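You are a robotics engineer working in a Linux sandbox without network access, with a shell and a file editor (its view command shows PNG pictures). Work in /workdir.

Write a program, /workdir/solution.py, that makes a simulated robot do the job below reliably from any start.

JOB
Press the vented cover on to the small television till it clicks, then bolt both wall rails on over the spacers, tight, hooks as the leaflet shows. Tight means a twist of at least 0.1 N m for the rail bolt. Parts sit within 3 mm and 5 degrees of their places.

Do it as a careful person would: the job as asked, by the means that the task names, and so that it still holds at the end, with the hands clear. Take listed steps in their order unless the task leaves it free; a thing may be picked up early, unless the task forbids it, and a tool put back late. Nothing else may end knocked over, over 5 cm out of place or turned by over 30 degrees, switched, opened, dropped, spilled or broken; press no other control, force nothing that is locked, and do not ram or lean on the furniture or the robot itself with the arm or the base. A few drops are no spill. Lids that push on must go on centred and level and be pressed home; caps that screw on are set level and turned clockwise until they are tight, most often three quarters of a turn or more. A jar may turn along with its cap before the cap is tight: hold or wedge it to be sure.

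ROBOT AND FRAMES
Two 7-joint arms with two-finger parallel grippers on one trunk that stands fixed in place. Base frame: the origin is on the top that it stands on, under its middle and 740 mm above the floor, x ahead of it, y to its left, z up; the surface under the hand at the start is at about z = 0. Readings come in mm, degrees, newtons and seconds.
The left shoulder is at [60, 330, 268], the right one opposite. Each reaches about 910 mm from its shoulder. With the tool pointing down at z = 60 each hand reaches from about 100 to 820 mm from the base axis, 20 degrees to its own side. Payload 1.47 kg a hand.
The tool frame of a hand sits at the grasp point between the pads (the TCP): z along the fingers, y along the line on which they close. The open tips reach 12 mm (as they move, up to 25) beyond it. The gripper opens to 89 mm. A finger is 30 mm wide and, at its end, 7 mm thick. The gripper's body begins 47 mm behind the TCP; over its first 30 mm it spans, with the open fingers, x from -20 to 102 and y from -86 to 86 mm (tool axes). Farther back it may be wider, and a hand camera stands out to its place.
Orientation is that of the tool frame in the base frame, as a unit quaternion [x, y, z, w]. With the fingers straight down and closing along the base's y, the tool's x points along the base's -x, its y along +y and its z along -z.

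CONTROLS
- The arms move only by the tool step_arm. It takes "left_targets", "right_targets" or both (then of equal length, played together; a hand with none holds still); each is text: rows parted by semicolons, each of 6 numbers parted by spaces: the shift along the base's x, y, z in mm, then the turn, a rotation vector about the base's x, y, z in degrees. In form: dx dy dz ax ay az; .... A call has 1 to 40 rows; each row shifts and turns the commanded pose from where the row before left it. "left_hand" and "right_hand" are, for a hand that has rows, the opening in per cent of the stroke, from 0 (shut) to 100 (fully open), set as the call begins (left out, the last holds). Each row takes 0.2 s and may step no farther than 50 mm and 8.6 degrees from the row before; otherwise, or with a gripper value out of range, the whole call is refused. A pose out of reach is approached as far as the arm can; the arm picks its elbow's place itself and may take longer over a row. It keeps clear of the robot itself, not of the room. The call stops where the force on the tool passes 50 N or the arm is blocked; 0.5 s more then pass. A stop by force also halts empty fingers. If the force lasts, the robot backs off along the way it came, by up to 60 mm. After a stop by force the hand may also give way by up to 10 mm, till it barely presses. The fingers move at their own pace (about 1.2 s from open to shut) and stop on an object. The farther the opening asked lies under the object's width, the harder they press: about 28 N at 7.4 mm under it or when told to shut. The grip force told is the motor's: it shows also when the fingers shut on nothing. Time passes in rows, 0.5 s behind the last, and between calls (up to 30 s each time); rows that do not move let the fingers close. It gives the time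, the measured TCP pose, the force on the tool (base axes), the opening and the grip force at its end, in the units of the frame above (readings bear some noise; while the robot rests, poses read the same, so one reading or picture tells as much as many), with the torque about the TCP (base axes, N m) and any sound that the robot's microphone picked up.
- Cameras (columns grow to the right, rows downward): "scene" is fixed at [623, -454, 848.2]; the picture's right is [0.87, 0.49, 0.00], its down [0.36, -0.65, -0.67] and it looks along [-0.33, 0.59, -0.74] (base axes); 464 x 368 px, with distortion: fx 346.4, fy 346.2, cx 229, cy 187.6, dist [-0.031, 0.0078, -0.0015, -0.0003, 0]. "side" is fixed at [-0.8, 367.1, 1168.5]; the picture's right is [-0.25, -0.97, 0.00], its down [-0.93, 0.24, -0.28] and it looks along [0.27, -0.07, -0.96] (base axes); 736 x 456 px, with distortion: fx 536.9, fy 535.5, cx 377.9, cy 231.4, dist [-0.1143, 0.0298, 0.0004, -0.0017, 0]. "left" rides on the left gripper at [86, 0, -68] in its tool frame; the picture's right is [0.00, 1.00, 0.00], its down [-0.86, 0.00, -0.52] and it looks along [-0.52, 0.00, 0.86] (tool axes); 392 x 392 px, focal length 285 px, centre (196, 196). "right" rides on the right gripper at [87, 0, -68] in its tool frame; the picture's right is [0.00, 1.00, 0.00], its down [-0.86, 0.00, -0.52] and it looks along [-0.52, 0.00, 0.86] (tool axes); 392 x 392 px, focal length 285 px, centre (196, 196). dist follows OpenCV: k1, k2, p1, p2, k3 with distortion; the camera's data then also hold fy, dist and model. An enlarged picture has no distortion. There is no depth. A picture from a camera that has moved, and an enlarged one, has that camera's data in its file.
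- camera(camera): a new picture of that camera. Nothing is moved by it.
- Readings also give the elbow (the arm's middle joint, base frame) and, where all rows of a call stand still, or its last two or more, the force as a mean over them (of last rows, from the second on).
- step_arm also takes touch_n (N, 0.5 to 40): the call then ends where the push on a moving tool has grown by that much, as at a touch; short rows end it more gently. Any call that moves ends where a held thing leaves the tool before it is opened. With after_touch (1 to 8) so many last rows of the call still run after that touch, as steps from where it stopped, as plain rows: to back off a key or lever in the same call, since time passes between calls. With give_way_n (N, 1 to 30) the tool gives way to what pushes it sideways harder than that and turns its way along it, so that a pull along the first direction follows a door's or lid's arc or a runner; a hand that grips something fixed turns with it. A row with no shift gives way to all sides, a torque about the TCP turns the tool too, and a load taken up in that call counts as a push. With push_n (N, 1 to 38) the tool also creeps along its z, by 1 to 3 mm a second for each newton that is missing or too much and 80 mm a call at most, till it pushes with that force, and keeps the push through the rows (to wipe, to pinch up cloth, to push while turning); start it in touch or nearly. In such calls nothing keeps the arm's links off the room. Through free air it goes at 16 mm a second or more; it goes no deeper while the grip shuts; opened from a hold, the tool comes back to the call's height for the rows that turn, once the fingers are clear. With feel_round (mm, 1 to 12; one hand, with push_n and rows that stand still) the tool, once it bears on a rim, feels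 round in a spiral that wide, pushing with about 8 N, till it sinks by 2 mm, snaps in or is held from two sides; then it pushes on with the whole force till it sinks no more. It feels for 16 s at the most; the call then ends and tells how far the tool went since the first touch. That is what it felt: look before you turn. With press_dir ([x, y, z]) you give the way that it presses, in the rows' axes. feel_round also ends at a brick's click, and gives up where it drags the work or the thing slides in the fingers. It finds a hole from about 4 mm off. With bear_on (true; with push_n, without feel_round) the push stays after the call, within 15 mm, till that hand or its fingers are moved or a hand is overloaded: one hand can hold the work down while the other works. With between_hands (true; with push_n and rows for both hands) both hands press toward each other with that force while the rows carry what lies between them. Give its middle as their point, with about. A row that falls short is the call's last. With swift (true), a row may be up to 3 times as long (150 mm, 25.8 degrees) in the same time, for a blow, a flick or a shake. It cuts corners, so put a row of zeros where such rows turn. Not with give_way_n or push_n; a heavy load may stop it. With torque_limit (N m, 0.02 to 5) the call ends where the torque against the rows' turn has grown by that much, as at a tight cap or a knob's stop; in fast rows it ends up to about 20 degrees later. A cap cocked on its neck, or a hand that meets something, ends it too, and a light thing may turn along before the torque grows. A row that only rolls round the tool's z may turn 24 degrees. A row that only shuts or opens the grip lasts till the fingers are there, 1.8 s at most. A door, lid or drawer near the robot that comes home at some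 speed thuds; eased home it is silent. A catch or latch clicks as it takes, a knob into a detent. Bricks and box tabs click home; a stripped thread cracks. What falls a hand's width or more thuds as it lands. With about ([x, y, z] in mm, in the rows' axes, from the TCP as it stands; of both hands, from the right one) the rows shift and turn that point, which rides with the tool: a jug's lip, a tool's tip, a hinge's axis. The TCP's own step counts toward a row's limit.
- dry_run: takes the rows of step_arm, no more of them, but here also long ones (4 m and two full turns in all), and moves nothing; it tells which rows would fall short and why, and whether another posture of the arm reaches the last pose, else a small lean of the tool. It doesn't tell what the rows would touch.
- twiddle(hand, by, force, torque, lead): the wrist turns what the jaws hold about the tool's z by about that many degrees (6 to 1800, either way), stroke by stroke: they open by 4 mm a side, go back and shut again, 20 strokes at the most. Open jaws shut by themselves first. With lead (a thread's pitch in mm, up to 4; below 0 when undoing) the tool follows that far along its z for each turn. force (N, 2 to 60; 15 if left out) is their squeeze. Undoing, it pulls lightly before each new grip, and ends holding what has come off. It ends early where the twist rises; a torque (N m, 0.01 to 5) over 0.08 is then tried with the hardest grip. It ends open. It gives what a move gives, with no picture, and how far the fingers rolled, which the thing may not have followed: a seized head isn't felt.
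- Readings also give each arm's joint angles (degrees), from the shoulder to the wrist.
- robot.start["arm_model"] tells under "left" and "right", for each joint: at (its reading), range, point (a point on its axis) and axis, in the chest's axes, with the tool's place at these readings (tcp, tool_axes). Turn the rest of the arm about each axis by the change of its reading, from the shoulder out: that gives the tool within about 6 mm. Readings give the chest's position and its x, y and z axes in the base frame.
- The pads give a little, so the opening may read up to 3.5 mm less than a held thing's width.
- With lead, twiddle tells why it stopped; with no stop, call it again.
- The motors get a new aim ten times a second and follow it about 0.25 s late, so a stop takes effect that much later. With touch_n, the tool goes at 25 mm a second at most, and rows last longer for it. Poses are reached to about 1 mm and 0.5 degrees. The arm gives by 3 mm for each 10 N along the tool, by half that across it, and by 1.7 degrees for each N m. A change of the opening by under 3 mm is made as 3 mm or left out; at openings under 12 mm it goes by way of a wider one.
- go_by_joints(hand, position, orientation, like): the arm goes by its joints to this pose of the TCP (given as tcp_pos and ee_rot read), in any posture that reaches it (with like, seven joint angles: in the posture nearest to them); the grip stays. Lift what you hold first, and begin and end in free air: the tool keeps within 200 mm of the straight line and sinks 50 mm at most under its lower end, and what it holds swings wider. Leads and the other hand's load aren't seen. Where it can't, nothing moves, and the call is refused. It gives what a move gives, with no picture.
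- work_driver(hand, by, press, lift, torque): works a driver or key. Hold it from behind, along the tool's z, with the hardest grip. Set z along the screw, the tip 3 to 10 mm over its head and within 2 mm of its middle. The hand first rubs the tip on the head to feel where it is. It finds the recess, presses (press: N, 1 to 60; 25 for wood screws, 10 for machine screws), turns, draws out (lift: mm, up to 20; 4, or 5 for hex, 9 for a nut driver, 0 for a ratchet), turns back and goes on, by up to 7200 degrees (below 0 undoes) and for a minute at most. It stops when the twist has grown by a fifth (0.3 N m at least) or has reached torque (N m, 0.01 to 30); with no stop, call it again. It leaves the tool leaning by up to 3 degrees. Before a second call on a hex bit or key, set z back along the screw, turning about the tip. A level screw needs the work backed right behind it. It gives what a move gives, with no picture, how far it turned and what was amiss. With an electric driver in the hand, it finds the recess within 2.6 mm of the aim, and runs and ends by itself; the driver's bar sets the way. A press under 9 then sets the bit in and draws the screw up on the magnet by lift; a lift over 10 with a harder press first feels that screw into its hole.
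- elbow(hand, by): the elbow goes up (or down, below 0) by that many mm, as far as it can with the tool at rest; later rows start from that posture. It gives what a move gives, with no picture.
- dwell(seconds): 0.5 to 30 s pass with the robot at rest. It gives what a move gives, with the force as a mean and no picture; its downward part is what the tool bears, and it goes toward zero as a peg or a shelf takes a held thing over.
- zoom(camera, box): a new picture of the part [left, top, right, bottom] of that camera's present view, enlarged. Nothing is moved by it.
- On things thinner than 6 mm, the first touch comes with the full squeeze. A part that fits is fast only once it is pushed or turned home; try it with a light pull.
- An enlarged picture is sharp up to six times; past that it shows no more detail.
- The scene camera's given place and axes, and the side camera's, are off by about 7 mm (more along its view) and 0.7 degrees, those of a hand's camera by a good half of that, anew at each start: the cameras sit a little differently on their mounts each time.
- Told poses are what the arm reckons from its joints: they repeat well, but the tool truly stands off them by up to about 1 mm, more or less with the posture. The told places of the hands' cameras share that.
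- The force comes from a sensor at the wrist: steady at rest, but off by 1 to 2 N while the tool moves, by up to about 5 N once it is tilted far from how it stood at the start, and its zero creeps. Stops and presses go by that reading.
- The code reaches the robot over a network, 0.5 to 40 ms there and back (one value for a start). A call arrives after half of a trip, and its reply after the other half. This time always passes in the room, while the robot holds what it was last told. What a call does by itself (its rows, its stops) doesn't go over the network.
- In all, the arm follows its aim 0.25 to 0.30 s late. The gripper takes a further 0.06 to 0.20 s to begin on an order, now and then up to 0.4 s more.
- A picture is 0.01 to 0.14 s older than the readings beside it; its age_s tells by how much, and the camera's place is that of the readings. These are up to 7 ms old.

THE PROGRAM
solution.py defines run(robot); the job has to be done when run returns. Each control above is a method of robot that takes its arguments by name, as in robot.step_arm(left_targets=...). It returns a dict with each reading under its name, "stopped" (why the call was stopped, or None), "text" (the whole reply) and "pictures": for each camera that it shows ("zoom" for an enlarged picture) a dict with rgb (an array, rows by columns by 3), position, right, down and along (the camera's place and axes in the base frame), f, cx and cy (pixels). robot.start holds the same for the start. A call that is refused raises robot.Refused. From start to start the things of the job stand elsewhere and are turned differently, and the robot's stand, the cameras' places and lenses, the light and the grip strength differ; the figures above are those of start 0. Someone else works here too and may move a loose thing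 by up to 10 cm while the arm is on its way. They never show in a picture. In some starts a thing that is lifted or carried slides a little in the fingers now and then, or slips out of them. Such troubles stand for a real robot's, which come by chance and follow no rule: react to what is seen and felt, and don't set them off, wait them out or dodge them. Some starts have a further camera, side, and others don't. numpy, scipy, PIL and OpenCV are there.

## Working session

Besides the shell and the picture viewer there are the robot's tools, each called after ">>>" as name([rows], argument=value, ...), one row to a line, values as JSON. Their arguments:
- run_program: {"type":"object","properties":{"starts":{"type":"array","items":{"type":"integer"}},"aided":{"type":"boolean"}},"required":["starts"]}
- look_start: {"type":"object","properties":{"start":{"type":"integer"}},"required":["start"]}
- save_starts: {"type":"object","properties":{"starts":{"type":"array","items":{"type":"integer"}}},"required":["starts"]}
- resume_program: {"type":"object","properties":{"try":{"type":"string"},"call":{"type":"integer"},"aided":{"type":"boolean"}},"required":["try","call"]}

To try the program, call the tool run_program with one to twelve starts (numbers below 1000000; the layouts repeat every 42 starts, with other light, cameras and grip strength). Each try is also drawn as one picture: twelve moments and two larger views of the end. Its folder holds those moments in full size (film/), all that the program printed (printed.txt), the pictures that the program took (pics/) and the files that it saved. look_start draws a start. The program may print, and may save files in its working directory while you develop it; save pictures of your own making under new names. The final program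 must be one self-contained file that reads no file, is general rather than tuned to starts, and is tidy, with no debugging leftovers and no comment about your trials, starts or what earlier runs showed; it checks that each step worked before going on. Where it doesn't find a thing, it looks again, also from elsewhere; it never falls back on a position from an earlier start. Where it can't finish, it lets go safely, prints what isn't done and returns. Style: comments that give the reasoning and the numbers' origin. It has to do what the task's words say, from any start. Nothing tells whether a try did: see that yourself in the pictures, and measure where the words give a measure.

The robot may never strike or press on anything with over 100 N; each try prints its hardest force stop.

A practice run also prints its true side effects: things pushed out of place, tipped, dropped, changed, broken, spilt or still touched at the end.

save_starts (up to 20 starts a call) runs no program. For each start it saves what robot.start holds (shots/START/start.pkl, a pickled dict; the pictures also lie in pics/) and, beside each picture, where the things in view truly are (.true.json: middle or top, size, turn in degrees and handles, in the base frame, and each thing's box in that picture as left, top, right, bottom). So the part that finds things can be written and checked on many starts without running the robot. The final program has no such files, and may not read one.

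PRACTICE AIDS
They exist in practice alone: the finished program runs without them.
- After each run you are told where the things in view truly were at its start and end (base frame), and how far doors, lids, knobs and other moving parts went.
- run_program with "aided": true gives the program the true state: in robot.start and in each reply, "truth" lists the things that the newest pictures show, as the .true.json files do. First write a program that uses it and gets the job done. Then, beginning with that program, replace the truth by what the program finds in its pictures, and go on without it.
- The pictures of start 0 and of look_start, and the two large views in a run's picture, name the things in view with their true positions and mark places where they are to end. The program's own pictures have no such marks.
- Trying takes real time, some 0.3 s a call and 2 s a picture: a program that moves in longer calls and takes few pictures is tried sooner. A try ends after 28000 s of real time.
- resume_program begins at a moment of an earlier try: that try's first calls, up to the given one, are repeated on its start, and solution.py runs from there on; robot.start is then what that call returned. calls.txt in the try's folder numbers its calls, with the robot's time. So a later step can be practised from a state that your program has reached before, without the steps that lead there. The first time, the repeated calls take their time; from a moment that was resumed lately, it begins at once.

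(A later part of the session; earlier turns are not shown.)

```bash
cd /workdir; cat src/p4_bench.py src/p5_scout.py
```

```text
# ----------------------------------------------------------------------- finding loose things

def hulls(shot, thing):
    """The outline of each solid of a thing as this camera sees it: (own corners, pixels)."""
    for solid in thing.solids():
        pixels = shot.project(thing.pose(solid)).astype(np.float32)
        order = cv2.convexHull(pixels, clockwise=True, returnPoints=False)[:, 0]
        yield solid[order], pixels[order]


def stencil(shot, thing):
    mask = np.zeros(shot.rgb.shape[:2], np.uint8)
    for _, pixels in hulls(shot, thing):
        cv2.fillConvexPoly(mask, np.round(np.clip(pixels, -2000, 3000) * 8).astype(np.int32), 1, shift=3)
    return mask > 0


def silhouette(shot, thing, spacing):
    """The outline of a thing against the bench, as a light patch."""
    parts = list(hulls(shot, thing))
    edges = []
    for corners, own in parts:
        for start, end in zip(corners, np.roll(corners, -1, 0)):
            inset = (end - start) / (2 * (count := int(norm(end - start) / spacing) + 1))
            for edge in line(start + inset, end - inset * 0.99, 1, count):
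                pixel = shot.project(thing.pose(edge[:3])).tolist()
                if all(other is own or cv2.pointPolygonTest(other, pixel, False) < 0 for _, other in parts):
                    edges.append(edge)
    return np.array(edges)


def rail_slots(polarity, z):
    return np.concatenate([oblong(x, half, 3.5, z, polarity, half / 4) for x, half in ((-50, 6), (0, 20), (50, 6))])


def cover_holes(polarity):
    return np.concatenate([circle(8.5, boss + 23 * UP, polarity, 24) for boss in BOSSES])


def centroid(mask):
    return np.argwhere(mask).mean(0)[::-1]


def overlap(mask, other):
    return (mask & other).sum() / (mask | other).sum()


def lying(kind, yaw):
    """The pose of a toppled spacer or bolt at the origin, its top end toward `yaw`."""
    tilt, height = {"spacer": (90.0, 8.0), "bolt": (83.5, 3.0)}[kind]   # a bolt rests on head and tip
    return level(0, 0, height, yaw) * nudge([0, 0, 0, 0, tilt, 0])


class BenchView:
    """A picture of the bench, in which parts are told from the wood by their colour.

    Wood has log(red / blue) of about 0.6, in shadow too; black, white and steel parts lie some
    0.4 under that whatever the camera's colour cast. `strange` is 0 on wood and 1 on such parts.
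    """

    def __init__(self, shot, room):
        self.shot, self.room = shot, room
        self.logs = np.log(cv2.GaussianBlur(shot.rgb, (0, 0), 1.0) + 6)
        warmth = self.logs[..., 0] - self.logs[..., 2]
        self.ground = shot.on_plane(np.moveaxis(np.indices(warmth.shape)[::-1], 0, -1), 0)
        bench = room.on_bench(self.ground)
        usual = np.clip(np.percentile(warmth[bench], 85), 0.4, 0.9) if bench.any() else 0.6
        wood = (bench & (abs(warmth - usual) < 0.25)).astype(np.float32)
        # The varnish pales where a lamp is mirrored in it, so compare with the wood close by.
        window = (len(warmth) // 5,) * 2
        nearby = (cv2.blur(warmth * wood, window) + 0.02 * (usual - 0.05)) / (cv2.blur(wood, window) + 0.02)
        self.strange = np.clip((nearby - warmth) / 0.38, 0, 1).astype(np.float32)
        yellow = 2 * self.logs[..., 1] - self.logs[..., 0] - self.logs[..., 2]
        self.yellow = (yellow - np.median(yellow[wood > 0] if wood.any() else 0)) * (self.strange < 0.5)

    def is_gone(self, thing):
        """True where bare wood shows in the place of a thing."""
        if thing.kind not in ("cover", "spacer", "rail", "bolt", "other") or not self.shot.shows(thing.middle(), 12):
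            return False
        mask = stencil(self.shot, thing)
        return mask.any() and self.strange[mask].mean() < 0.25

    def refine(self, thing, reach):
        """Fit a thing's outline, leaving it on the bench; gives the pose and how well it agrees."""
        small = thing.kind in ("spacer", "bolt")
        shot = self.shot.showing(100 + 60 * self.strange)
        frame = level(*thing.middle()[:2])
        own = frame.inverse() * thing.pose
        outline = silhouette(shot, thing, 1.5 if small else 5)
        if thing.kind == "rail":    # wood shows through the slots
            outline = np.r_[outline, rail_slots(-1, 1.5)]
        turn = 12 if thing.toppled else 0 if small else 5
        pose, agreement = fit(shot, moved(outline, own), frame, [reach, reach, 0, 0, 0, turn], 1.2 if small else 3)
        return pose * own, agreement

    def rectangles(self, image, length, width, least, turns):
        """Places where a rectangle is higher in `image` than a band round it, the best first."""
        cell = 3.0
        middle = self.shot.on_plane([len(image) / 2] * 2, 12)
        half = cell * int(min(520, 0.9 * norm(middle - self.shot.camera.p)) / cell)
        view, places = self.shot.plan(level(*middle), half, cell, image.astype(np.float32))
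        known = np.isfinite(view)
        steps = np.arange(-42, 43) * cell
        best, best_yaw = np.zeros(view.shape), np.zeros(view.shape)
        for yaw in np.arange(0, turns, 3):
            c, s = np.cos(np.radians(yaw)), np.sin(np.radians(yaw))
            out = np.maximum(abs(steps[:, None] * c + steps * s) - length / 2, abs(steps * c - steps[:, None] * s) - width / 2)
            score = (mean_over(np.where(known, view, 0), out < -2)
                     - mean_over(np.where(known, view, 0.5 * least), (out > 3) & (out < 12)))
            best_yaw[score > best], best = yaw, np.maximum(best, score)
        best *= self.room.on_bench(places) & (prism_gaps(places, self.room.furniture()) > 0)
        while best.max() > least:
            at = np.unravel_index(best.argmax(), best.shape)
            yield level(*places[at][:2], 0, best_yaw[at])
            u, v, _ = np.moveaxis(level(*places[at], best_yaw[at]).inverse()(places), -1, 0)
            best[(abs(u) < length) & (abs(v) < width)] = 0

    def lightness(self, pose, place, half):
        """The log brightness over a small level square on a thing; NaN where it is out of sight.

        Wood counts as black, so that the bench beyond a part is not taken for a label or a hook.
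        """
        view, _ = self.shot.plan(pose * Pose(place), half, 1.0, self.logs[..., 1] * (self.strange > 0.35))
        return view + (np.nan if self.shot.is_behind_finger(pose(place)) else 0)

    def covers(self):
        """The cover; of its four possible turns the right one has the white bar code at x = -63."""
        for pose in self.rectangles(self.strange, 165, 165, 0.55, 90):
            turns = [pose * level(0, 0, 0, yaw) for yaw in (0, 90, 180, 270)]
            # A sheen makes a whole patch light, a label only its lightest part.
            labels = np.array([np.percentile(self.lightness(turn, [-56, 0, 23], 15), [60, 96]) @ [-0.4, 1] for turn in turns])
            if np.isfinite(labels).all() and labels.max() > np.sort(labels)[-2] + 0.15:
                pose, agreement = self.refine(Thing("cover", turns[labels.argmax()]), 14)
                if agreement > 0.55:
                    yield Thing("cover", pose)

    def hook(self, pose):
        """1 where a rail's steel hook shows at the end of its x, -1 where it is missing, else 0.

        A glint on the black floor can be as light, but has no sharp edge; a light thing beyond
        the rail's end has one, but is wider.
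        """
        view = self.lightness(pose, [90, 0, 26], 24)
        along, across = view[:, 16:33].mean(1), view[20:29].mean(0)
        top, edge = along[20:29].mean(), (along[13:22] - along[8:17]).max()
        floor = np.fmin(*(self.lightness(pose, [x, 0, 2], 5).mean() for x in (-32, 32)))
        return int(top > floor + 0.5 and edge > 0.4 and top > across[[2, -3]].max() + 0.3) - int(top < floor + 0.25)

    def rails(self):
        for pose in self.rectangles(self.strange, 200, 36, 0.55, 180):
            fits = [self.refine(Thing("rail", pose * level(0, 0, 0, yaw)), 21) for yaw in (0, 180)]
            votes = self.hook(fits[0][0]) - self.hook(fits[1][0])
            pose, agreement = fits[votes < 0]
            if votes and agreement > 0.7:
                yield Thing("rail", pose, votes=abs(votes))

    def bolt_blocks(self):
        """The bolts' wooden block: yellower than the bench, with four dark holes 34 mm apart."""
        for pose in self.rectangles(self.yellow, 134, 30, 0.03, 180):
            light, _ = self.shot.plan(pose * level(0, 0, 18), 70, 1.0, self.logs[..., 0])
            r = radii(7, 1.0)
            pits = np.nan_to_num(ndimage.minimum_filter(light, footprint=(r > 5.5) & (r < 7)) - light)
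            if sum(pits[i:i + 17, 64:77].max() > 0.25 for i in (11, 45, 79, 113)) >= 3:
                yield Thing("bolt block", pose)

    def drivers(self):
        """The electric driver, by the white cross on its blue top, and the block it stands in."""
        blueness = np.minimum(self.logs[..., 2] - self.logs[..., 0], (self.logs[..., 2] - self.logs[..., 1]) / 0.6)
        for least in (0.55, 0.35, 0.2):     # a lamp mirrored in the top pales it
            blue = blueness > least
            marks, _ = ndimage.label(ndimage.binary_fill_holes(blue) & ~blue)
            for mark in np.flatnonzero(np.bincount(marks.ravel())[1:] > 20) + 1:
                points = self.shot.on_plane(np.argwhere(marks == mark)[:, ::-1], DRIVER_TOP)
                middle = points.mean(0)
                arms = (points - middle) @ [1, 1j, 0]
                fourfold = (arms**4).sum() / (abs(arms) ** 4).sum()
                ring = self.shot.project(middle + circle(14, 0, 0)[None, :, :3])
                if (4 < abs(arms).max() < 11 and abs(fourfold) > 0.3 and self.room.on_bench(middle)
                        and self.shot.sample(ring, blue.astype(np.float32)).mean() > 0.9):
                    # The block's long side faces the one who works here.
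                    yaw = wrap(np.degrees(np.angle(fourfold)) / 4, 90) + 90
                    return [Thing("driver", level(*middle[:2], DRIVER_TOP - 220, yaw))]
        return []

    def patches(self, strange):
        """The patches of a mask that lie on the open bench: (mask, middle, area in square mm)."""
        labels, _ = ndimage.label(strange)
        rim = np.r_[labels[0], labels[-1], labels[:, 0], labels[:, -1]]
        for label in np.setdiff1d(np.flatnonzero(np.bincount(labels.ravel()) > 25), np.r_[0, rim]):
            mask = ndimage.binary_fill_holes(labels == label)
            middle = self.shot.on_plane(centroid(mask), 12)
            if self.room.on_bench(middle, 5) and prism_gaps(middle, self.room.furniture()) > 0:
                yield mask, middle, mask.sum() * self.shot.pixel_size(middle) ** 2

    def bore(self, thing):
        """From -1 to 1: how clearly a spacer's dark bore shows where it should; 0 if seen edge-on."""
        eye = thing.pose.inverse()(self.shot.camera.p) - 7 * UP
        if thing.kind != "spacer" or abs(eye[2]) < 0.3 * norm(eye):
            return 0.0
        rings = thing.pose([circle(radius, 14 * UP * (eye[2] > 0), 0)[:, :3] for radius in (1.5, 5.6)])
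        hole, face = self.shot.sample(self.shot.project(rings), self.logs[..., 1]).mean(1)
        return np.clip(np.nan_to_num((face - hole) / 0.1 - 1), -1, 1)

    def identify(self, mask, hidden=None):
        """The spacer or bolt whose silhouette covers a patch best, and how well.

        What is partly `hidden` is taken to stand: too little of it shows to tell otherwise.
        """
        guesses = [Thing(kind, level(0, 0)) for kind in ("spacer", "bolt")]
        if hidden is None:
            hidden = np.False_
            guesses += [Thing("spacer", lying("spacer", yaw)) for yaw in range(0, 180, 10)]
            guesses += [Thing("bolt", lying("bolt", yaw)) for yaw in range(0, 360, 10)]
        aim, scores = centroid(mask), []
        for guess in guesses:
            z = guess.middle()[2]
            guess.pose = guess.pose.shifted(self.shot.on_plane(aim, z) - guess.middle())
            guess.pose = guess.pose.shifted(self.shot.on_plane(aim, z) - self.shot.on_plane(centroid(stencil(self.shot, guess)), z))
            # Things stand until they are upset, and a spacer's outline is much alike either way.
            scores.append(overlap(stencil(self.shot, guess) & ~hidden, mask)
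                          + 0.03 * (not guess.toppled) + 0.05 * self.bore(guess))
        return guesses[np.argmax(scores)], max(scores)

    def huddled(self):
        """Spacers and bolts that touch something large, which is what a 40 mm disc fits into."""
        strange, size = self.strange > 0.5, self.shot.pixel_size(self.ground)
        core = ndimage.distance_transform_edt(strange) * size > 20
        large = core.any() & (ndimage.distance_transform_edt(~core) * size < 20.5)
        for thing in self.room.things:
            if thing.kind in ("rail", "cover"):
                large |= ndimage.binary_dilation(stencil(self.shot, thing), iterations=2)
        beside = ndimage.binary_dilation(large, iterations=3)
        for mask, middle, area in self.patches(ndimage.binary_opening(strange & ~large, iterations=2)):
            if 60 < area < 520 and beside[mask].any() and not self.shot.is_behind_finger(middle):
                thing, _ = self.identify(mask, large)
                thing.pose, agreement = self.refine(thing, 5)
                # The corner of a box passes one of these two tests at most.
                if agreement > 0.62 and overlap(stencil(self.shot, thing) & ~large, mask) > 0.78:
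                    yield thing

    def things(self):
        """All that is recognised here; what else lies clear of the rest is an obstacle."""
        found = [*self.covers(), *self.rails(), *self.bolt_blocks(), *self.drivers()]
        taken = np.zeros(self.strange.shape, bool)
        for thing in found + [t for t in self.room.things if t.kind in ("driver", "tool block")]:
            taken |= stencil(self.shot, thing)
        for mask, middle, area in self.patches(self.strange > 0.5):
            if taken[mask].mean() > 0.2 or area < 60:
                continue
            thing, score = self.identify(mask) if area < 520 else (None, 0)
            if score < 0.72:
                points = self.shot.on_plane(np.argwhere(mask)[:, ::-1], 12)[:, :2]
                (x, y), (length, width), yaw = cv2.minAreaRect(points.astype(np.float32))
                if max(length, width) > 260 or min(length, width) > 60:
                    continue
                thing = Thing("other", level(x, y, 0, yaw), [(0, 0, length / 2, width / 2, 0, 0, 32)])
            found.append(thing)
        return found + [thing for thing in self.huddled() if not taken[stencil(self.shot, thing)].all()]


# -------------------------------------------------------------------------------- looking round

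NEEDED = {"cover": 1, "spacer": 4, "rail": 2, "bolt": 4, "driver": 1}
# What shows from above at a boss as the work goes on is always a light ring or spot:
# (height, inner radius, outer radius). Of a spacer under a rail only a patch shows in the slot.
MARKS = {"boss": (BOSS_TOP, 2.6, 8.25), "spacer": (69.0, 3.2, 8.0), "rail": (69.0, 0, 5.5),
         "bolt": (80.0, 0, 5.5), "tight": (75.0, 0, 5.5)}


class Scout:
    """Finds the set and the parts, and keeps the picture of the room up to date."""

    def __init__(self, robot):
        self.link, self.room = Link(robot), Room()
        self.arms = [Arm(self.link, side, self.room) for side in ("right", "left")]
        self.arms[0].other, self.arms[1].other = self.arms[::-1]
        self.stages = ["boss"] * 4      # how far the work is at each boss
        self.tops = BOSSES.copy()       # where each spacer was seen on the set
        self.lost_at = None             # where a part was last missed
        self.failed = []                # (place, arm, tool axes) of grasps that did not work

    def go(self, arm, q):
        arm.other.park()
        arm.travel(q)

    def view(self, arms, target, distance, turns=range(0, 360, 30), pitches=(20, 0)):
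        """Point a camera at a place; `turns` count from the line from the arm's base to it."""
        options = []
        for arm in arms:
            turn, pitch = grid(turns, pitches)
            q, costs = arm.postures(*viewpoints(target, distance, bearing(target - arm.base) + turn, pitch))
            costs += abs(pitch - pitches[0]) / 20 + abs(q - arm.q).max(1) / 200 + 2 * arm.parked
            options += [(cost, arm, posture) for cost, posture in zip(costs, q) if np.isfinite(cost)]
        for _, arm, q in sorted(options, key=lambda option: option[0])[:3]:
            with suppress(Trouble):
                self.go(arm, q)
                return arm
        raise Trouble("no camera can be brought there")

    def find_tv(self):
        """Find the set by its circuit board and bosses, from high over the bench."""
        arm = self.arms[0]
        for y in (0, -150, 120, -60):
            with suppress(Trouble):
                self.view([arm], np.array([350.0, y, 0]), 640, (150, 180, 210), (31, 20))
            board = find_board(arm.picture([0, 0, PICTURE, PICTURE]))
            if board is not None:
                frame = level(*board[:2], BOSS_TOP)
                scores, places = ring_scores(arm.look(frame.p, 230), frame, 110, *MARKS["boss"][1:])
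                # The set lies as in the leaflet's view from above, its foot toward the robot.
                square, score = find_square([scores] * 4, places, range(-30, 31))
                if score > 0.4:
                    self.room.tv = square * level(0, 0, -BOSS_TOP)
                    arm.other.parked = False
                    return
        raise Trouble("the television was not found")

    def calibrate(self, arm):
        """Look at the bosses from all round: the camera's true mounting makes the views agree."""
        top, shots = self.room.tv([0, 0, BOSS_TOP]), []
        for turn, pitch, distance, aside in [
                (330, 25, 250, 60), (280, 0, 190, 0), (240, 20, 280, -80), (180, -12, 200, 0),
                (180, 10, 260, 80), (130, 25, 200, 0), (90, -5, 260, -70), (30, 15, 200, 0)]:
            target = top + spin(UP, bearing(top - arm.base) + turn) @ [0, aside, 0]
            with suppress(Trouble):
                self.view([arm], target, distance, [turn], (pitch, pitch / 2, 0))
                shots.append(arm.look(top, 190))
        for rough in (True, False):
            sightings = []
            for shot in shots:
                square = self.room.tv * level(0, 0, BOSS_TOP)
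                if rough:   # the mount is least sure along the view, which changes the square's size
                    maps = [ring_scores(shot, square.shifted(z * UP), 90, *MARKS["boss"][1:]) for z in range(-18, 19, 6)]
                    square, _ = max((find_square([scores] * 4, places, range(-3, 4)) for scores, places in maps),
                                    key=lambda result: result[1])
                for i, boss in enumerate(BOSSES):
                    reach = 3.5 if rough else 1.5
                    pose, agreement = fit(shot, BOSS, square * Pose(boss), [reach, reach, 0, 0, 0, 0], 1.0)
                    if agreement > 0.6:
                        sightings.append((shot, i, shot.project(pose.p)))
            if len(sightings) < 14:
                raise Trouble(f"the {arm.side} camera does not see the bosses")
            arm.camera_error, self.room.tv, spread = calibrate(sightings, self.room.tv)
        note("cal", arm.side, len(sightings), round(spread, 2), "err", arm.camera_error.round(3).tolist(), "tv", np.r_[self.room.tv.p, self.room.tv.yaw].round(2).tolist())
        if spread > 1.0:    # the arm's own errors leave up to 0.4 mm
            raise Trouble(f"the {arm.side} camera's views do not agree")

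    def mark(self, boss, stage=None):
        """Where the mark at a boss ought to be."""
        return self.room.tv(BOSSES[boss] + MARKS[stage or self.stages[boss]][0] * UP)

    def find_mark(self, arm, boss, stage=None, reach=4.0):
        """Where it is, as this arm's camera sees it from here; None if it is not within reach."""
        stage = stage or self.stages[boss]
        place = self.mark(boss, stage)
        shot = arm.look(place, 26 + 2 * reach)
        if stage == "rail":
            found = (find_slot(shot, Pose(place, self.room.tv.R)) or (None, None))[1]
        else:
            found = find_ring(shot, place, *MARKS[stage][1:], reach)
        note("mark", boss, stage, None if found is None else (found - place)[:2].round(1))
        return found

    def find_tv_again(self):
        """Measure the set anew after it has been shifted; what is fitted to it has gone along."""
        old = self.room.tv
        for distance, half in ((300, 90), (480, 180)):
            arm = self.view([a for a in self.arms if not a.held], old([0, 0, 70]), distance, pitches=(31, 20))
            shot = arm.panorama()
            maps = [ring_scores(shot, old * level(0, 0, height), half, inner, outer)
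                    for height, inner, outer in map(MARKS.get, self.stages)]
            square, score = find_square([scores for scores, _ in maps], maps[0][1], np.arange(-20, 20, 0.5))
            self.room.tv = level(*square.p[:2], 0, square.yaw)
            seen = [(boss, place) for boss in range(4) if (place := self.find_mark(arm, boss)) is not None]
            note("again", round(score, 2), len(seen), (self.room.tv.p - old.p).round(1), round(self.room.tv.yaw - old.yaw, 1))
            if len(seen) >= 3:
                self.room.tv = match(BOSSES[[boss for boss, _ in seen]], np.array([place for _, place in seen]))
                for thing in self.room.things:
                    if thing.fitted:
                        thing.pose = self.room.tv * old.inverse() * thing.pose
                return
            self.room.tv = old
        raise Trouble("the television was not found again")

    def failures(self, thing):
        return [(arm, axes) for place, arm, axes in self.failed if norm(place - thing.middle()) < 15]

    def loose(self, kind):
        """The things of a kind that are on the bench, those that gave the least trouble first."""
        held = [arm.held for arm in self.arms]
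        things = [t for t in self.room.things if t.kind == kind and not t.fitted and t not in held]
        return sorted(things, key=lambda thing: len(self.failures(thing)))

    def scan(self, shot, close_up=False):
        """Bring the list of things up to date with a picture of the bench."""
        view, things = BenchView(shot, self.room), self.room.things
        fixed = [arm.held for arm in self.arms] + [t for t in things if t.fitted]
        things[:] = [t for t in things if t in fixed or not view.is_gone(t)]
        for new in view.things():
            new.certain = close_up
            near = 16 if new.kind in ("spacer", "bolt") else 25
            same = [t for t in things if t not in fixed and t.kind != "tool block"
                    and (t.kind == "driver") == (new.kind == "driver")
                    and norm((t.middle() - new.middle())[:2]) < (near if t.kind == new.kind else 12)]
            if new.kind == "other":
                known = [p for t in things for p in t.prisms()]
                if not known or prism_gaps(new.pose.p, known) > 8:
                    things.append(new)
            elif same:
                old = same[0]
                # From afar or aslant a part that stands can seem to lie.
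                doubtful = new.toppled and not old.toppled and old.kind != "other"
                votes = new.votes + old.votes * np.sign(old.pose.R[:, 0] @ new.pose.R[:, 0])
                old.votes = abs(votes)
                if votes >= 0 and (close_up or not (doubtful or old.certain and norm((old.middle() - new.middle())[:2]) < 5)):
                    old.kind, old.pose, old.shape, old.certain = new.kind, new.pose, new.shape, close_up
            else:
                if new.kind in ("driver", "cover", "bolt block"):      # there is but one
                    gone = (new.kind, "tool block") if new.kind == "driver" else (new.kind,)
                    things[:] = [t for t in things if t.kind not in gone or t in fixed]
                things.append(new)
                if new.kind == "driver":
                    things.append(Thing("tool block", new.pose * level(0, 0, -6)))
        return view

    def survey(self, enough, near=None):
        """Look over the bench, each time at what is least seen, until `enough()`."""
        tv = self.room.tv
        cells = tv(np.column_stack(grid(range(-360, 360, 24), range(-600, 601, 24), [0.0])))
        standing = self.room.furniture() + self.arms[0].column() + self.arms[1].column()
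        cells = cells[self.room.on_bench(cells) & (prism_gaps(cells + UP, standing) > 0)]
        weights = np.ones(len(cells)) if near is None else 0.03 + np.exp(-norm((cells - near)[:, :2]) / 90)
        lookouts = []
        for arm in self.arms:
            x, y, turn, height, pitch = grid(range(160, 560, 120), range(-420, 421, 140),
                                             (90, 180, 270), (400, 540), (31, 12))
            targets = np.c_[x, tv.p[1] + y, 0 * x]
            p, R = viewpoints(targets, height, bearing(targets - arm.base) + turn, pitch)
            q, costs = arm.postures(p, R, [0])
            for i in np.flatnonzero(costs < 3):
                u, v, depth = arm.camera(Pose(p[i], R[i])).inverse()(cells).T
                u, v = abs(u / depth), v / depth    # the view spans 0.69; the fingers hide its lower corners
                lookouts.append((arm, q[i], costs[i], (u < 0.6) & (abs(v) < 0.6) & ((v < 0.15) | (u < 0.3))))
        for _ in range(14):
            if enough():
                return True
            gains = [weights[seen].sum() / (1 + 0.1 * cost + 0.5 * arm.parked + abs(q - arm.q).max() / 1000)
                     for arm, q, cost, seen in lookouts]
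            arm, q, _, seen = lookouts.pop(int(np.argmax(gains)))
            with suppress(Trouble):
                self.go(arm, q)
                view = self.scan(arm.panorama())
                bare = view.shot.sample(view.shot.project(cells[None]), view.strange)[0] < 0.5
                weights[seen] *= np.where(bare[seen], 0.15, 0.5)
                note("survey", arm.side, arm.pose.p.round(), {k: len(self.loose(k)) for k in (*NEEDED, "bolt block", "other")})
        return enough()
```

```bash
cd /workdir; cat src/p6_handle.py
```

```text
# -------------------------------------------------------------------------------- taking things

# How far back along the fingers the hand first looks at a part, and where it measures it again.
HOVER = {"cover": 150.0, "spacer": 90.0, "rail": 140.0, "bolt": 80.0, "driver": 110.0}
NEAR = {"cover": 40.0, "spacer": 30.0, "rail": 40.0, "bolt": 30.0, "driver": 80.0}
# How far over its place a part arrives: clear of all that can be on the set by then.
OVER_SEAT = {"cover": 55.0, "spacer": 50.0, "rail": 60.0, "bolt": 55.0, "driver": 30.0}


@dataclass
class Grasp:
    arm: Arm
    thing: Thing
    tool: Pose          # in the thing's frame
    width: float
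    opening: float
    q: np.ndarray = None


def grips(thing):
    """The ways to take a thing: (tool pose in its frame, width held, opening, cost).

    The fingers close level, but may lean about that line where the hand has no room upright.
    """
    pitches = [0] if thing.kind == "driver" else [0, 10, -10, 20, -20, 30, -30, 40, -40]
    # Turns of the hand, places along x, width, opening, and the height of the fingers' lowest
    # corner: as low as lets them stay clear of the cover or the rail once the part is in its place.
    ways = {
        "cover": [((0, 180), (0,), 36, 54, 25.0), ((90, 270), (5,), 70, 84, 25.0)],
        "spacer": [(range(0, 360, 15), (0,), 16, 28, 6.0)],
        "rail": [((0, 180), (0, -25, 25, -50), 34, 42, 2.0)],
        "bolt": [(range(0, 360, 15), (0,), 11, 24, 18.5)],
        # The red end of the direction bar, at +y, would hide the bit from the camera.
        "driver": [((0, 90, 180), (0,), 42, 64, 157.0)],
    }[thing.kind]
    for rank, (yaws, places, width, opening, low) in enumerate(ways):
        for yaw, x, pitch in zip(*grid(yaws, places, pitches)):
            R = down(yaw, pitch)
            # A leaning pad is a V that points down, so hold a small part close to its corner.
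            inset = max(4, 15 - abs(pitch) / 2) if width < 20 else 15
            on_pad = [-np.sign(pitch) * (15 - inset), 0, finger_reach(width)]
            height = low + inset * abs(np.sin(np.radians(pitch)))
            cost = rank + abs(x) / 25 + abs(pitch) / 8 + (pitch < 0) * abs(pitch) / 25
            yield Pose([x, 0, height] - R @ on_pad, R), width, opening, cost


def edge_grips(thing):
    """The ways to take a spacer or bolt from right beside something, with the hand leaning away.

    The part is held near the pads' upper corner, so that little of them sticks out behind it.
    Their lower corner is then 1.5 mm over the bench at least, but too low for the part's seat.
    """
    width, height = {"spacer": (16, 11.5), "bolt": (11, 24.0)}[thing.kind]
    for yaw, pitch in zip(*grid(range(0, 360, 15), [15, -15, 25, -25, 33, -33, 45])):
        lean = np.radians(abs(pitch))
        inset = min(25, (height - 1.5 - 3 * np.cos(lean)) / np.sin(lean))
        on_pad = [-np.sign(pitch) * (15 - inset), 0, finger_reach(width) - 3]
        R = down(yaw, pitch)
        yield Pose(height * UP - R @ on_pad, R), width, width + 10, abs(pitch) / 25


def righting_grips(thing):
    """The ways to take a toppled spacer or bolt such that a quarter turn of the hand stands it up.

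    The hand lies nearly flat either when it takes the part or when it sets it down. The places
    given for a corner of the pads keep them 1.3 mm over the bench both times.
    """
    width, ways = {"spacer": (16, [(180, 70, 15, (6.7, 0, 29.5)), (0, -20, -15, (6.7, 0, 11.6))]),
                   "bolt": (11, [(180, 60, 15, (4.8, 0, 27.5)), (0, -20, -15, (4.2, 0, 22.0))])}[thing.kind]
    for rank, (yaw, pitch, corner, place) in enumerate(ways):
        R = down(yaw, pitch)
        yield Pose(place - R @ [corner, 0, finger_reach(width)], R), width, width + 14, rank


def lying_grips(thing):
    """The ways to take a toppled spacer or bolt only to lay it where there is room to stand it up."""
    width, thickest = {"spacer": (16, 7), "bolt": (11, 24)}[thing.kind]
    for yaw, pitch in zip(*grid([0, 180], [0, 15, -15, 30, -30, 45])):
        R = down(yaw, pitch)
        on_pad = [-np.sign(pitch) * 12, 0, finger_reach(width)]
        tool = Pose([thickest, 0, 1.3 + 3 * abs(R[2, 0])] - R @ on_pad, R)
        yield lying(thing.kind, 0).inverse() * tool, width, width + 10, 10 + abs(pitch) / 8


def held_as(kind, grip):
    """A part's pose in the tool frame; a round part's x is turned into the fingers' middle plane."""
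    if kind not in ("spacer", "bolt"):
        return grip
    return grip * level(0, 0, 0, bearing(grip.R[1, :2] @ [[0, -1], [1, 0]]))


def seat_options(kind, seat):
    """The poses that will do for a part. Fingers that hold a bolt have to lie along the rail."""
    turns = {"spacer": range(0, 360, 30), "bolt": (0, 180), "driver": range(0, 360, 30)}.get(kind, (0,))
    return [seat * level(0, 0, 0, yaw) for yaw in turns]


def stack(poses):
    return np.array([pose.p for pose in poses]), np.array([pose.R for pose in poses])


def held_outline(kind, eye):
    """The edges of a part between the fingers that show from `eye`, in the part's frame."""
    toward = bearing(eye)
    near, far = (toward - 60, toward + 60), (toward + 120, toward + 240)
    if kind == "spacer":
        return np.r_[circle(8, 14 * UP, 0, 14, near), circle(8, 14 * UP, 0, 18, far),
                     circle(3.2, 14 * UP, 0, 20), circle(8, 0, 0, 18, near)]
    if kind == "bolt":
        return np.r_[circle(5.5, 22 * UP, 0, 12, near), circle(4.4, 26 * UP, 0, 24),
                     circle(2.95, 1.1 * UP, 0, 20, (toward - 80, toward + 80))]
    if kind == "cover":
        return np.r_[pierced(cover_holes(0), eye, 2), oblong(0, 80, 85, 23, 0, 5)]
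    if kind == "rail":
        return np.r_[pierced(rail_slots(0, 2), eye, 2), oblong(90, 10, 15, 26, 1)]
    # The lower edge of the driver's blue body; the bit itself mirrors whatever is round it.
    return moved(line([21, -13, 114.5], [21, 13, 114.5], 1, 16), level(0, 0, 0, 90 * round(toward / 90)))


class Handler(Scout):
    """Takes parts from the bench, carries them and puts them down."""

    def plan_grasp(self, thing, options, seats=()):
        """The best of these ways to take a thing, by an arm that can also bring it to all `seats`."""
        p, R = stack([thing.pose * option[0] for option in options])
        openings = np.array([option[2] for option in options])
        best = (np.inf, None)
        for arm in self.arms:
            if norm(thing.pose.p - arm.base) > 850:
                continue
            costs = np.array([option[3] for option in options]) + 0.7 * arm.parked
            for tried, axes in self.failures(thing):    # within some 25 degrees of a grasp that failed
                costs += 3 * (tried is arm) * ((R * axes).sum((1, 2)) > 2.8)
            hovers = np.zeros((len(options), 7))
            for opening in np.unique(openings):
                some = openings == opening
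                hovers[some], cost = self.plan_approach(arm, thing, p[some], R[some], opening)
                costs[some] += cost
            onward = {}
            for i in np.argsort(costs):
                if costs[i] >= best[0]:
                    break
                tool, width, opening, _ = options[i]
                grip = held_as(thing.kind, tool.inverse())
                key = tuple(np.r_[grip.p, grip.R[0]].round(1))
                if key not in onward:
                    onward[key] = max((self.plan_seat(arm, thing, grip, width, seat)[2] for seat in seats), default=0)
                if costs[i] + onward[key] < best[0]:
                    best = (costs[i] + onward[key], Grasp(arm, thing, tool, width, opening, hovers[i]))
        return best[1]

    def plan_approach(self, arm, thing, p, R, opening):
        """For each tool pose at a thing: the posture to start from, and the cost of the way in."""
        around = dict(opening=opening, ignore=[thing], snug=True)
        q, costs = arm.postures(p, R, **around)
        for back in np.array([0.3, 0.6, 1.0]) * HOVER[thing.kind]:
            live = np.flatnonzero(np.isfinite(costs))
            if len(live):
                q[live], reached = arm.chain.solve(p[live] - back * R[live, :, 2], R[live], q[live])
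                costs[live[~reached | (arm.gaps(q[live], with_other=False, **around) < 6)]] = np.inf
        return q, costs + arm.chain.strain(q) / 2

    def plan_seat(self, arm, thing, grip, width, seat):
        """The best of a part's allowed poses in a seat: (that pose, the posture over it, cost)."""
        options = seat_options(thing.kind, seat)
        extra = np.zeros(len(options))
        if thing.kind == "driver":      # at full stretch the bit may lean a little toward the arm
            axis = np.cross(UP, arm.base - seat.p * [1, 1, 0])
            leans = [0, 1.5, 3]
            extra = np.repeat(leans, len(options))
            options = [Pose(o.p, spin(axis / norm(axis), lean) @ o.R) for lean in leans for o in options]
        p, R = stack([option * grip.inverse() for option in options])
        # A grasp is chosen to leave room at the seat, but once made is not given up for a millimetre.
        clearance, least_gap = (4, 0) if arm.held else (0, 6)
        q, costs = arm.postures(p + clearance * UP, R, least_gap=least_gap, opening=width, ignore=[thing], snug=True)
        q, reached = arm.chain.solve(p + OVER_SEAT[thing.kind] * UP, R, q)
        costs = np.where(reached, costs + extra + arm.chain.strain(q) / 2 + abs(q - arm.q)[:, 6] / 400, np.inf)
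        return options[costs.argmin()], q[costs.argmin()], costs.min()

    def measure(self, arm, thing):
        """Measure a thing on the bench from close by; False if it is not where it was."""
        if thing.kind == "driver":
            found = BenchView(arm.look(thing.pose([0, 0, 220]), 90), self.room).drivers()
            pose, agreement = (found[0].pose, 1) if found else (None, 0)
        else:
            small = thing.kind in ("spacer", "bolt")
            view = BenchView(arm.look(thing.middle(), 60 if small else 260), self.room)
            pose, agreement = view.refine(thing, 4 if small else 6)
            if thing.kind == "cover":       # from close by its ends may be out of view, but not its holes
                pose, _ = fit(view.shot, cover_holes(-1), pose, [6, 6, 0, 0, 0, 0], 1.3)
            note("bore", round(view.bore(replace(thing, pose=pose)), 2), round(agreement, 2))
            if view.bore(replace(thing, pose=pose)) < -0.5:      # it does not stand or lie as it seemed to
                agreement = 0
        note("measure", thing.kind, round(agreement, 2), None if pose is None else (pose.p - thing.pose.p).round(1))
        if agreement < 0.5 or norm(pose.p - thing.pose.p) > 6:
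            return False
        thing.pose = pose
        return True

    def take(self, grasp):
        """Go to a thing, make sure of its place on the way down, grip it and lift it."""
        arm, thing, planned = grasp.arm, grasp.thing, grasp.thing.pose
        self.failed.append((thing.middle(), arm, planned.R @ grasp.tool.R))
        self.go(arm, grasp.q)
        hover, self.lost_at = arm.aim, planned.p
        if thing.kind != "driver":
            self.scan(arm.picture([0, 0, PICTURE, PICTURE]))
        moved_by = norm(thing.pose(25 * np.eye(3)) - planned(25 * np.eye(3))).max()
        if thing not in self.room.things or moved_by > 8 or not self.measure(arm, thing):
            seen = thing.pose
            if thing.kind in ("spacer", "bolt"):
                self.scan(arm.look(thing.middle(), 80), close_up=True)
            if thing in self.room.things and thing.pose is seen is planned:
                self.room.things.remove(thing)
            raise Trouble(f"the {thing.kind} is not where it was")
        tool, near = thing.pose * grasp.tool, level(0, 0, -NEAR[thing.kind])
        if np.isinf(self.plan_approach(arm, thing, *stack([tool]), grasp.opening)[1][0]) or not arm.can_move(tool):
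            raise Trouble(f"the hand has no room at the {thing.kind}")
        try:
            arm.move(tool * near, opening=grasp.opening)
            if not self.measure(arm, thing):
                raise Trouble(f"the {thing.kind} has been moved")
            tool = thing.pose * grasp.tool
            arm.settle(tool * near)
            self.close_on(arm, thing, Pose(tool.p + arm.aim.p - (tool * near).p, tool.R), grasp.width, grasp.opening)
        except Trouble:
            arm.move(arm.aim * level(0, 0, -NEAR[thing.kind]))
            arm.move(hover)
            if thing.kind != "driver":
                self.scan(arm.picture([0, 0, PICTURE, PICTURE]))
            raise
        self.failed.pop()
        arm.home = thing.pose
        note("grip", thing.kind, arm.side, arm.opening, (tool.p - arm.pose.p).round(1), round(180 - tool.tilt))
        arm.grip = held_as(thing.kind, Pose(arm.pose.p, tool.R).inverse() * thing.pose)
        arm.grip.p[1] = grasp.tool.inverse().p[1]       # the fingers have centred it
        if thing.kind not in ("cover", "rail") and not thing.toppled:
            self.measure_grip(arm, lifted=False)
        arm.move(arm.aim * level(0, 0, -HOVER[thing.kind]))
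        self.measure_grip(arm)

    def close_on(self, arm, thing, tool, width, opening):
        """Feel the way to a tool pose and grip the thing that should be there."""
        if arm.move(tool, touch_n=7)["stopped"] and norm(arm.pose.p - tool.p) > 3:
            raise Trouble(f"the fingers met something on the way to the {thing.kind}")
        arm.set_opening(0)
        if not -4 < arm.opening - width < 2:      # the pads give by up to 3.5 mm
            arm.set_opening(opening)
            raise Trouble(f"the {thing.kind} is not between the fingers")
        arm.held, arm.width, thing.fitted = thing, arm.opening, False

    def fetch(self, kind, seats):
        """Have a part of this kind in a hand that can bring it to all `seats`; gives that arm."""
        for arm in self.arms:
            if arm.held:
                return arm
        if not self.loose(kind) and not self.survey(lambda: bool(self.loose(kind)), self.lost_at):
            raise Trouble(f"no {kind} is to be found")
        small = kind in ("spacer", "bolt")
        for second_look in (False, True):
            for thing in self.loose(kind) if second_look else ():
                with suppress(Trouble):     # from afar a part may seem toppled or hemmed in when it is not
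                    arm = self.view(self.arms, thing.middle(), 260, pitches=(10, 25, -8, -20))
                    self.scan(arm.panorama())
                    if small:
                        self.scan(arm.look(thing.middle(), 80), close_up=True)
            for thing in self.loose(kind):
                if not (thing.toppled or small and len(self.failures(thing)) > 1):
                    if grasp := self.plan_grasp(thing, list(grips(thing)), seats):
                        self.take(grasp)
                        return grasp.arm
        for thing in self.loose(kind) if small else ():
            ways = (righting_grips, lying_grips) if thing.toppled else (edge_grips, grips)
            if grasp := self.plan_grasp(thing, [option for way in ways for option in way(thing)]):
                self.take(grasp)
                self.set_down(grasp.arm)
                raise Trouble(f"a {kind} had first to be moved to a free spot")
        raise Trouble(f"no hand can take a {kind}")

    def check_hold(self, arm):
        """Notice a part that has left the fingers: they have then shut."""
        if arm.held and arm.opening < arm.width - 3:
            thing, arm.held, self.lost_at = arm.held, None, arm.pose.p
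            self.room.things.remove(thing)
            raise Trouble(f"the {thing.kind} slipped out of the fingers")

    def measure_grip(self, arm, lifted=True):
        """Look how a part sits in the fingers.

        Till it is lifted its height is known, and the picture tells how far along the pads it is.
        From then on it can slide down and tip. One picture cannot tell that from a slide along the
        pads, which its weight does not cause.
        """
        self.check_hold(arm)
        kind, load = arm.held.kind, arm.load
        height, width, grain = {"spacer": (5, 44, 0.5), "bolt": (11, 50, 0.5), "driver": (100, 60, 0.7)}.get(kind, (15, 400, 1.3))
        shot = arm.look(load(height * UP), width)
        if kind == "driver":
            shot = shot.showing(150 + 80 * np.log((shot.rgb[..., 2] + 8) / (shot.rgb[..., 0] + 8)).clip(0, 1))
        # A frame in the middle of the pads with the part's z and the line on which they close.
        across, upward = np.array([0.0, 1, 0]), arm.grip.R[:, 2]
        pad = Pose([0, 0, 18], np.c_[np.cross(across, upward), across, upward])
        outline = moved(held_outline(kind, load.inverse()(shot.camera.p)), pad.inverse() * arm.grip)
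        spans = [0, 0.5, 10, 0, 8, 0] if lifted else [2.5, 0.5, 0, 0, 0, 0]
        if kind == "driver":            # one edge tells one thing
            spans = [0, 0, 14, 0, 0, 0] if lifted else [3, 0, 0, 0, 0, 0]
        pose, agreement = fit(shot, outline, shot.tool * pad, spans, grain)
        if lifted:      # a glint can pass for an edge: a far-off fit has to be clearly the better one
            close_by = fit(shot, outline, shot.tool * pad, np.minimum(spans, grain), grain)
            pose, agreement = close_by if close_by[1] > agreement - 0.1 else (pose, agreement)
        change = (shot.tool * pad).inverse() * pose
        note("in hand", kind, int(lifted), change.p.round(1), round(turn_between(np.eye(3), change.R)[1], 1), round(agreement, 2))
        # Less than three grains is no slide, but the error of this measurement.
        slid = norm(change(outline[:, :3]) - outline[:, :3]).mean() > 3 * grain
        if agreement > 0.5 and (slid or not lifted):
            arm.grip = pad * change * pad.inverse() * arm.grip
        peek(arm)

    def bring(self, arm, seat):
        """Carry what an arm holds to over its seat; gives the pose that it is to have there."""
        seat, q, cost = self.plan_seat(arm, arm.held, arm.grip, arm.width, seat)
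        if np.isinf(cost):
            self.set_down(arm)
            raise Trouble("the part sat in the fingers so that it could not be brought to its place")
        self.go(arm, q)
        self.measure_grip(arm)
        return seat

    def hold_at(self, arm, seat, height, within=0.4):
        arm.settle((seat * arm.grip.inverse()).shifted(height * UP), within)
        self.check_hold(arm)

    def lower(self, arm, seat, stride, force):
        """Lower the held part till it touches; gives how far over its seat it still is."""
        arm.rise(seat.p[2] - arm.load.p[2] - 1.5, stride=stride, touch_n=force)
        self.check_hold(arm)
        return arm.load.p[2] - seat.p[2]

    def let_go(self, arm, pose, opening, height):
        """Leave the held thing at `pose` and draw the hand straight up; gives where the hand was."""
        tool = arm.pose
        arm.held.pose, arm.held = pose, None
        arm.set_opening(opening)
        arm.rise(height, stride=20)
        arm.aim = arm.pose
        return tool

    def resting_places(self, arm):
        """Poses in which the held thing could be left, the best first.

        That is where it was taken from, but for a small part a free spot: upright if the grip
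        allows it, else lying such that it can then be stood up.
        """
        thing = arm.held
        if thing.kind not in ("spacer", "bolt"):
            yield arm.home
            return
        spots = arm.home.p * [1, 1, 0] + np.column_stack(grid(*[range(-400, 401, 50)] * 2, [0]))
        room = np.minimum(prism_gaps(spots, self.room.prisms([thing])),
                          prism_gaps(spots, arm.column() + arm.other.column()) - 55)
        usable = self.room.on_bench(spots, 80) & (spots[:, 0] > 100) & (room > 45)
        spots = spots[usable][np.argsort((norm(spots - arm.home.p) - 2 * room.clip(0, 120))[usable])]
        yield from (level(*spot) for spot in spots[:16])
        for spot in spots[:6] if thing.toppled else ():
            for yaw in range(0, 360, 45):
                place = level(*spot) * lying(thing.kind, yaw)
                if self.plan_grasp(replace(thing, pose=place), list(righting_grips(thing))):
                    yield place

    def set_down(self, arm):
        """Put the held thing on the bench, or the driver into its block."""
        thing, opening = arm.held, arm.width + 12
        spins = range(0, 360, 30) if thing.kind in ("spacer", "bolt") else [0]
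        for rest in self.resting_places(arm):
            places = [rest * level(0, 0, 0, yaw) for yaw in spins if rest.tilt < 20 or yaw % 180 == 0]
            q, costs = self.plan_approach(arm, thing, *stack([place * arm.grip.inverse() for place in places]), opening)
            if np.isfinite(costs.min()):
                break
        else:
            raise Trouble(f"the {thing.kind} cannot be set down")
        place = places[costs.argmin()]
        self.go(arm, q[costs.argmin()])
        self.measure_grip(arm)
        if thing.kind == "driver":
            rest = self.sheathe(arm, place)
        else:
            self.hold_at(arm, place, 15, within=2)
            self.lower(arm, place, 1, 2.5)
        thing.certain = False
        self.let_go(arm, rest, opening, NEAR[thing.kind] + 20)

    def sheathe(self, arm, home):
        """Put the driver's bit into the hole in its block, which is 4.8 mm in radius and 64 deep."""
        mouth = home([0, 0, 64])
        for reach in (5, 50):
            hole = find_ring(arm.look(mouth, 30 + 2 * reach), mouth, 4.8, 0, reach)
            note("hole", None if hole is None else (hole - mouth).round(1))
            if hole is not None:
                break
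        else:
            raise Trouble("the hole in the driver's block was not found")
        home = home.shifted(hole - mouth)
        self.hold_at(arm, home, 70, within=0.6)
        if self.lower(arm, home, 4, 5) > 6:     # the tip or the bit's shoulder is on the rim
            arm.press(5, feel_round=4)
            self.lower(arm, home, 4, 8)
        note("home", arm.load.p[2] - home.p[2])
        if arm.load.p[2] - home.p[2] > 6:
            raise Trouble("the driver does not go into its block")
        return home
```

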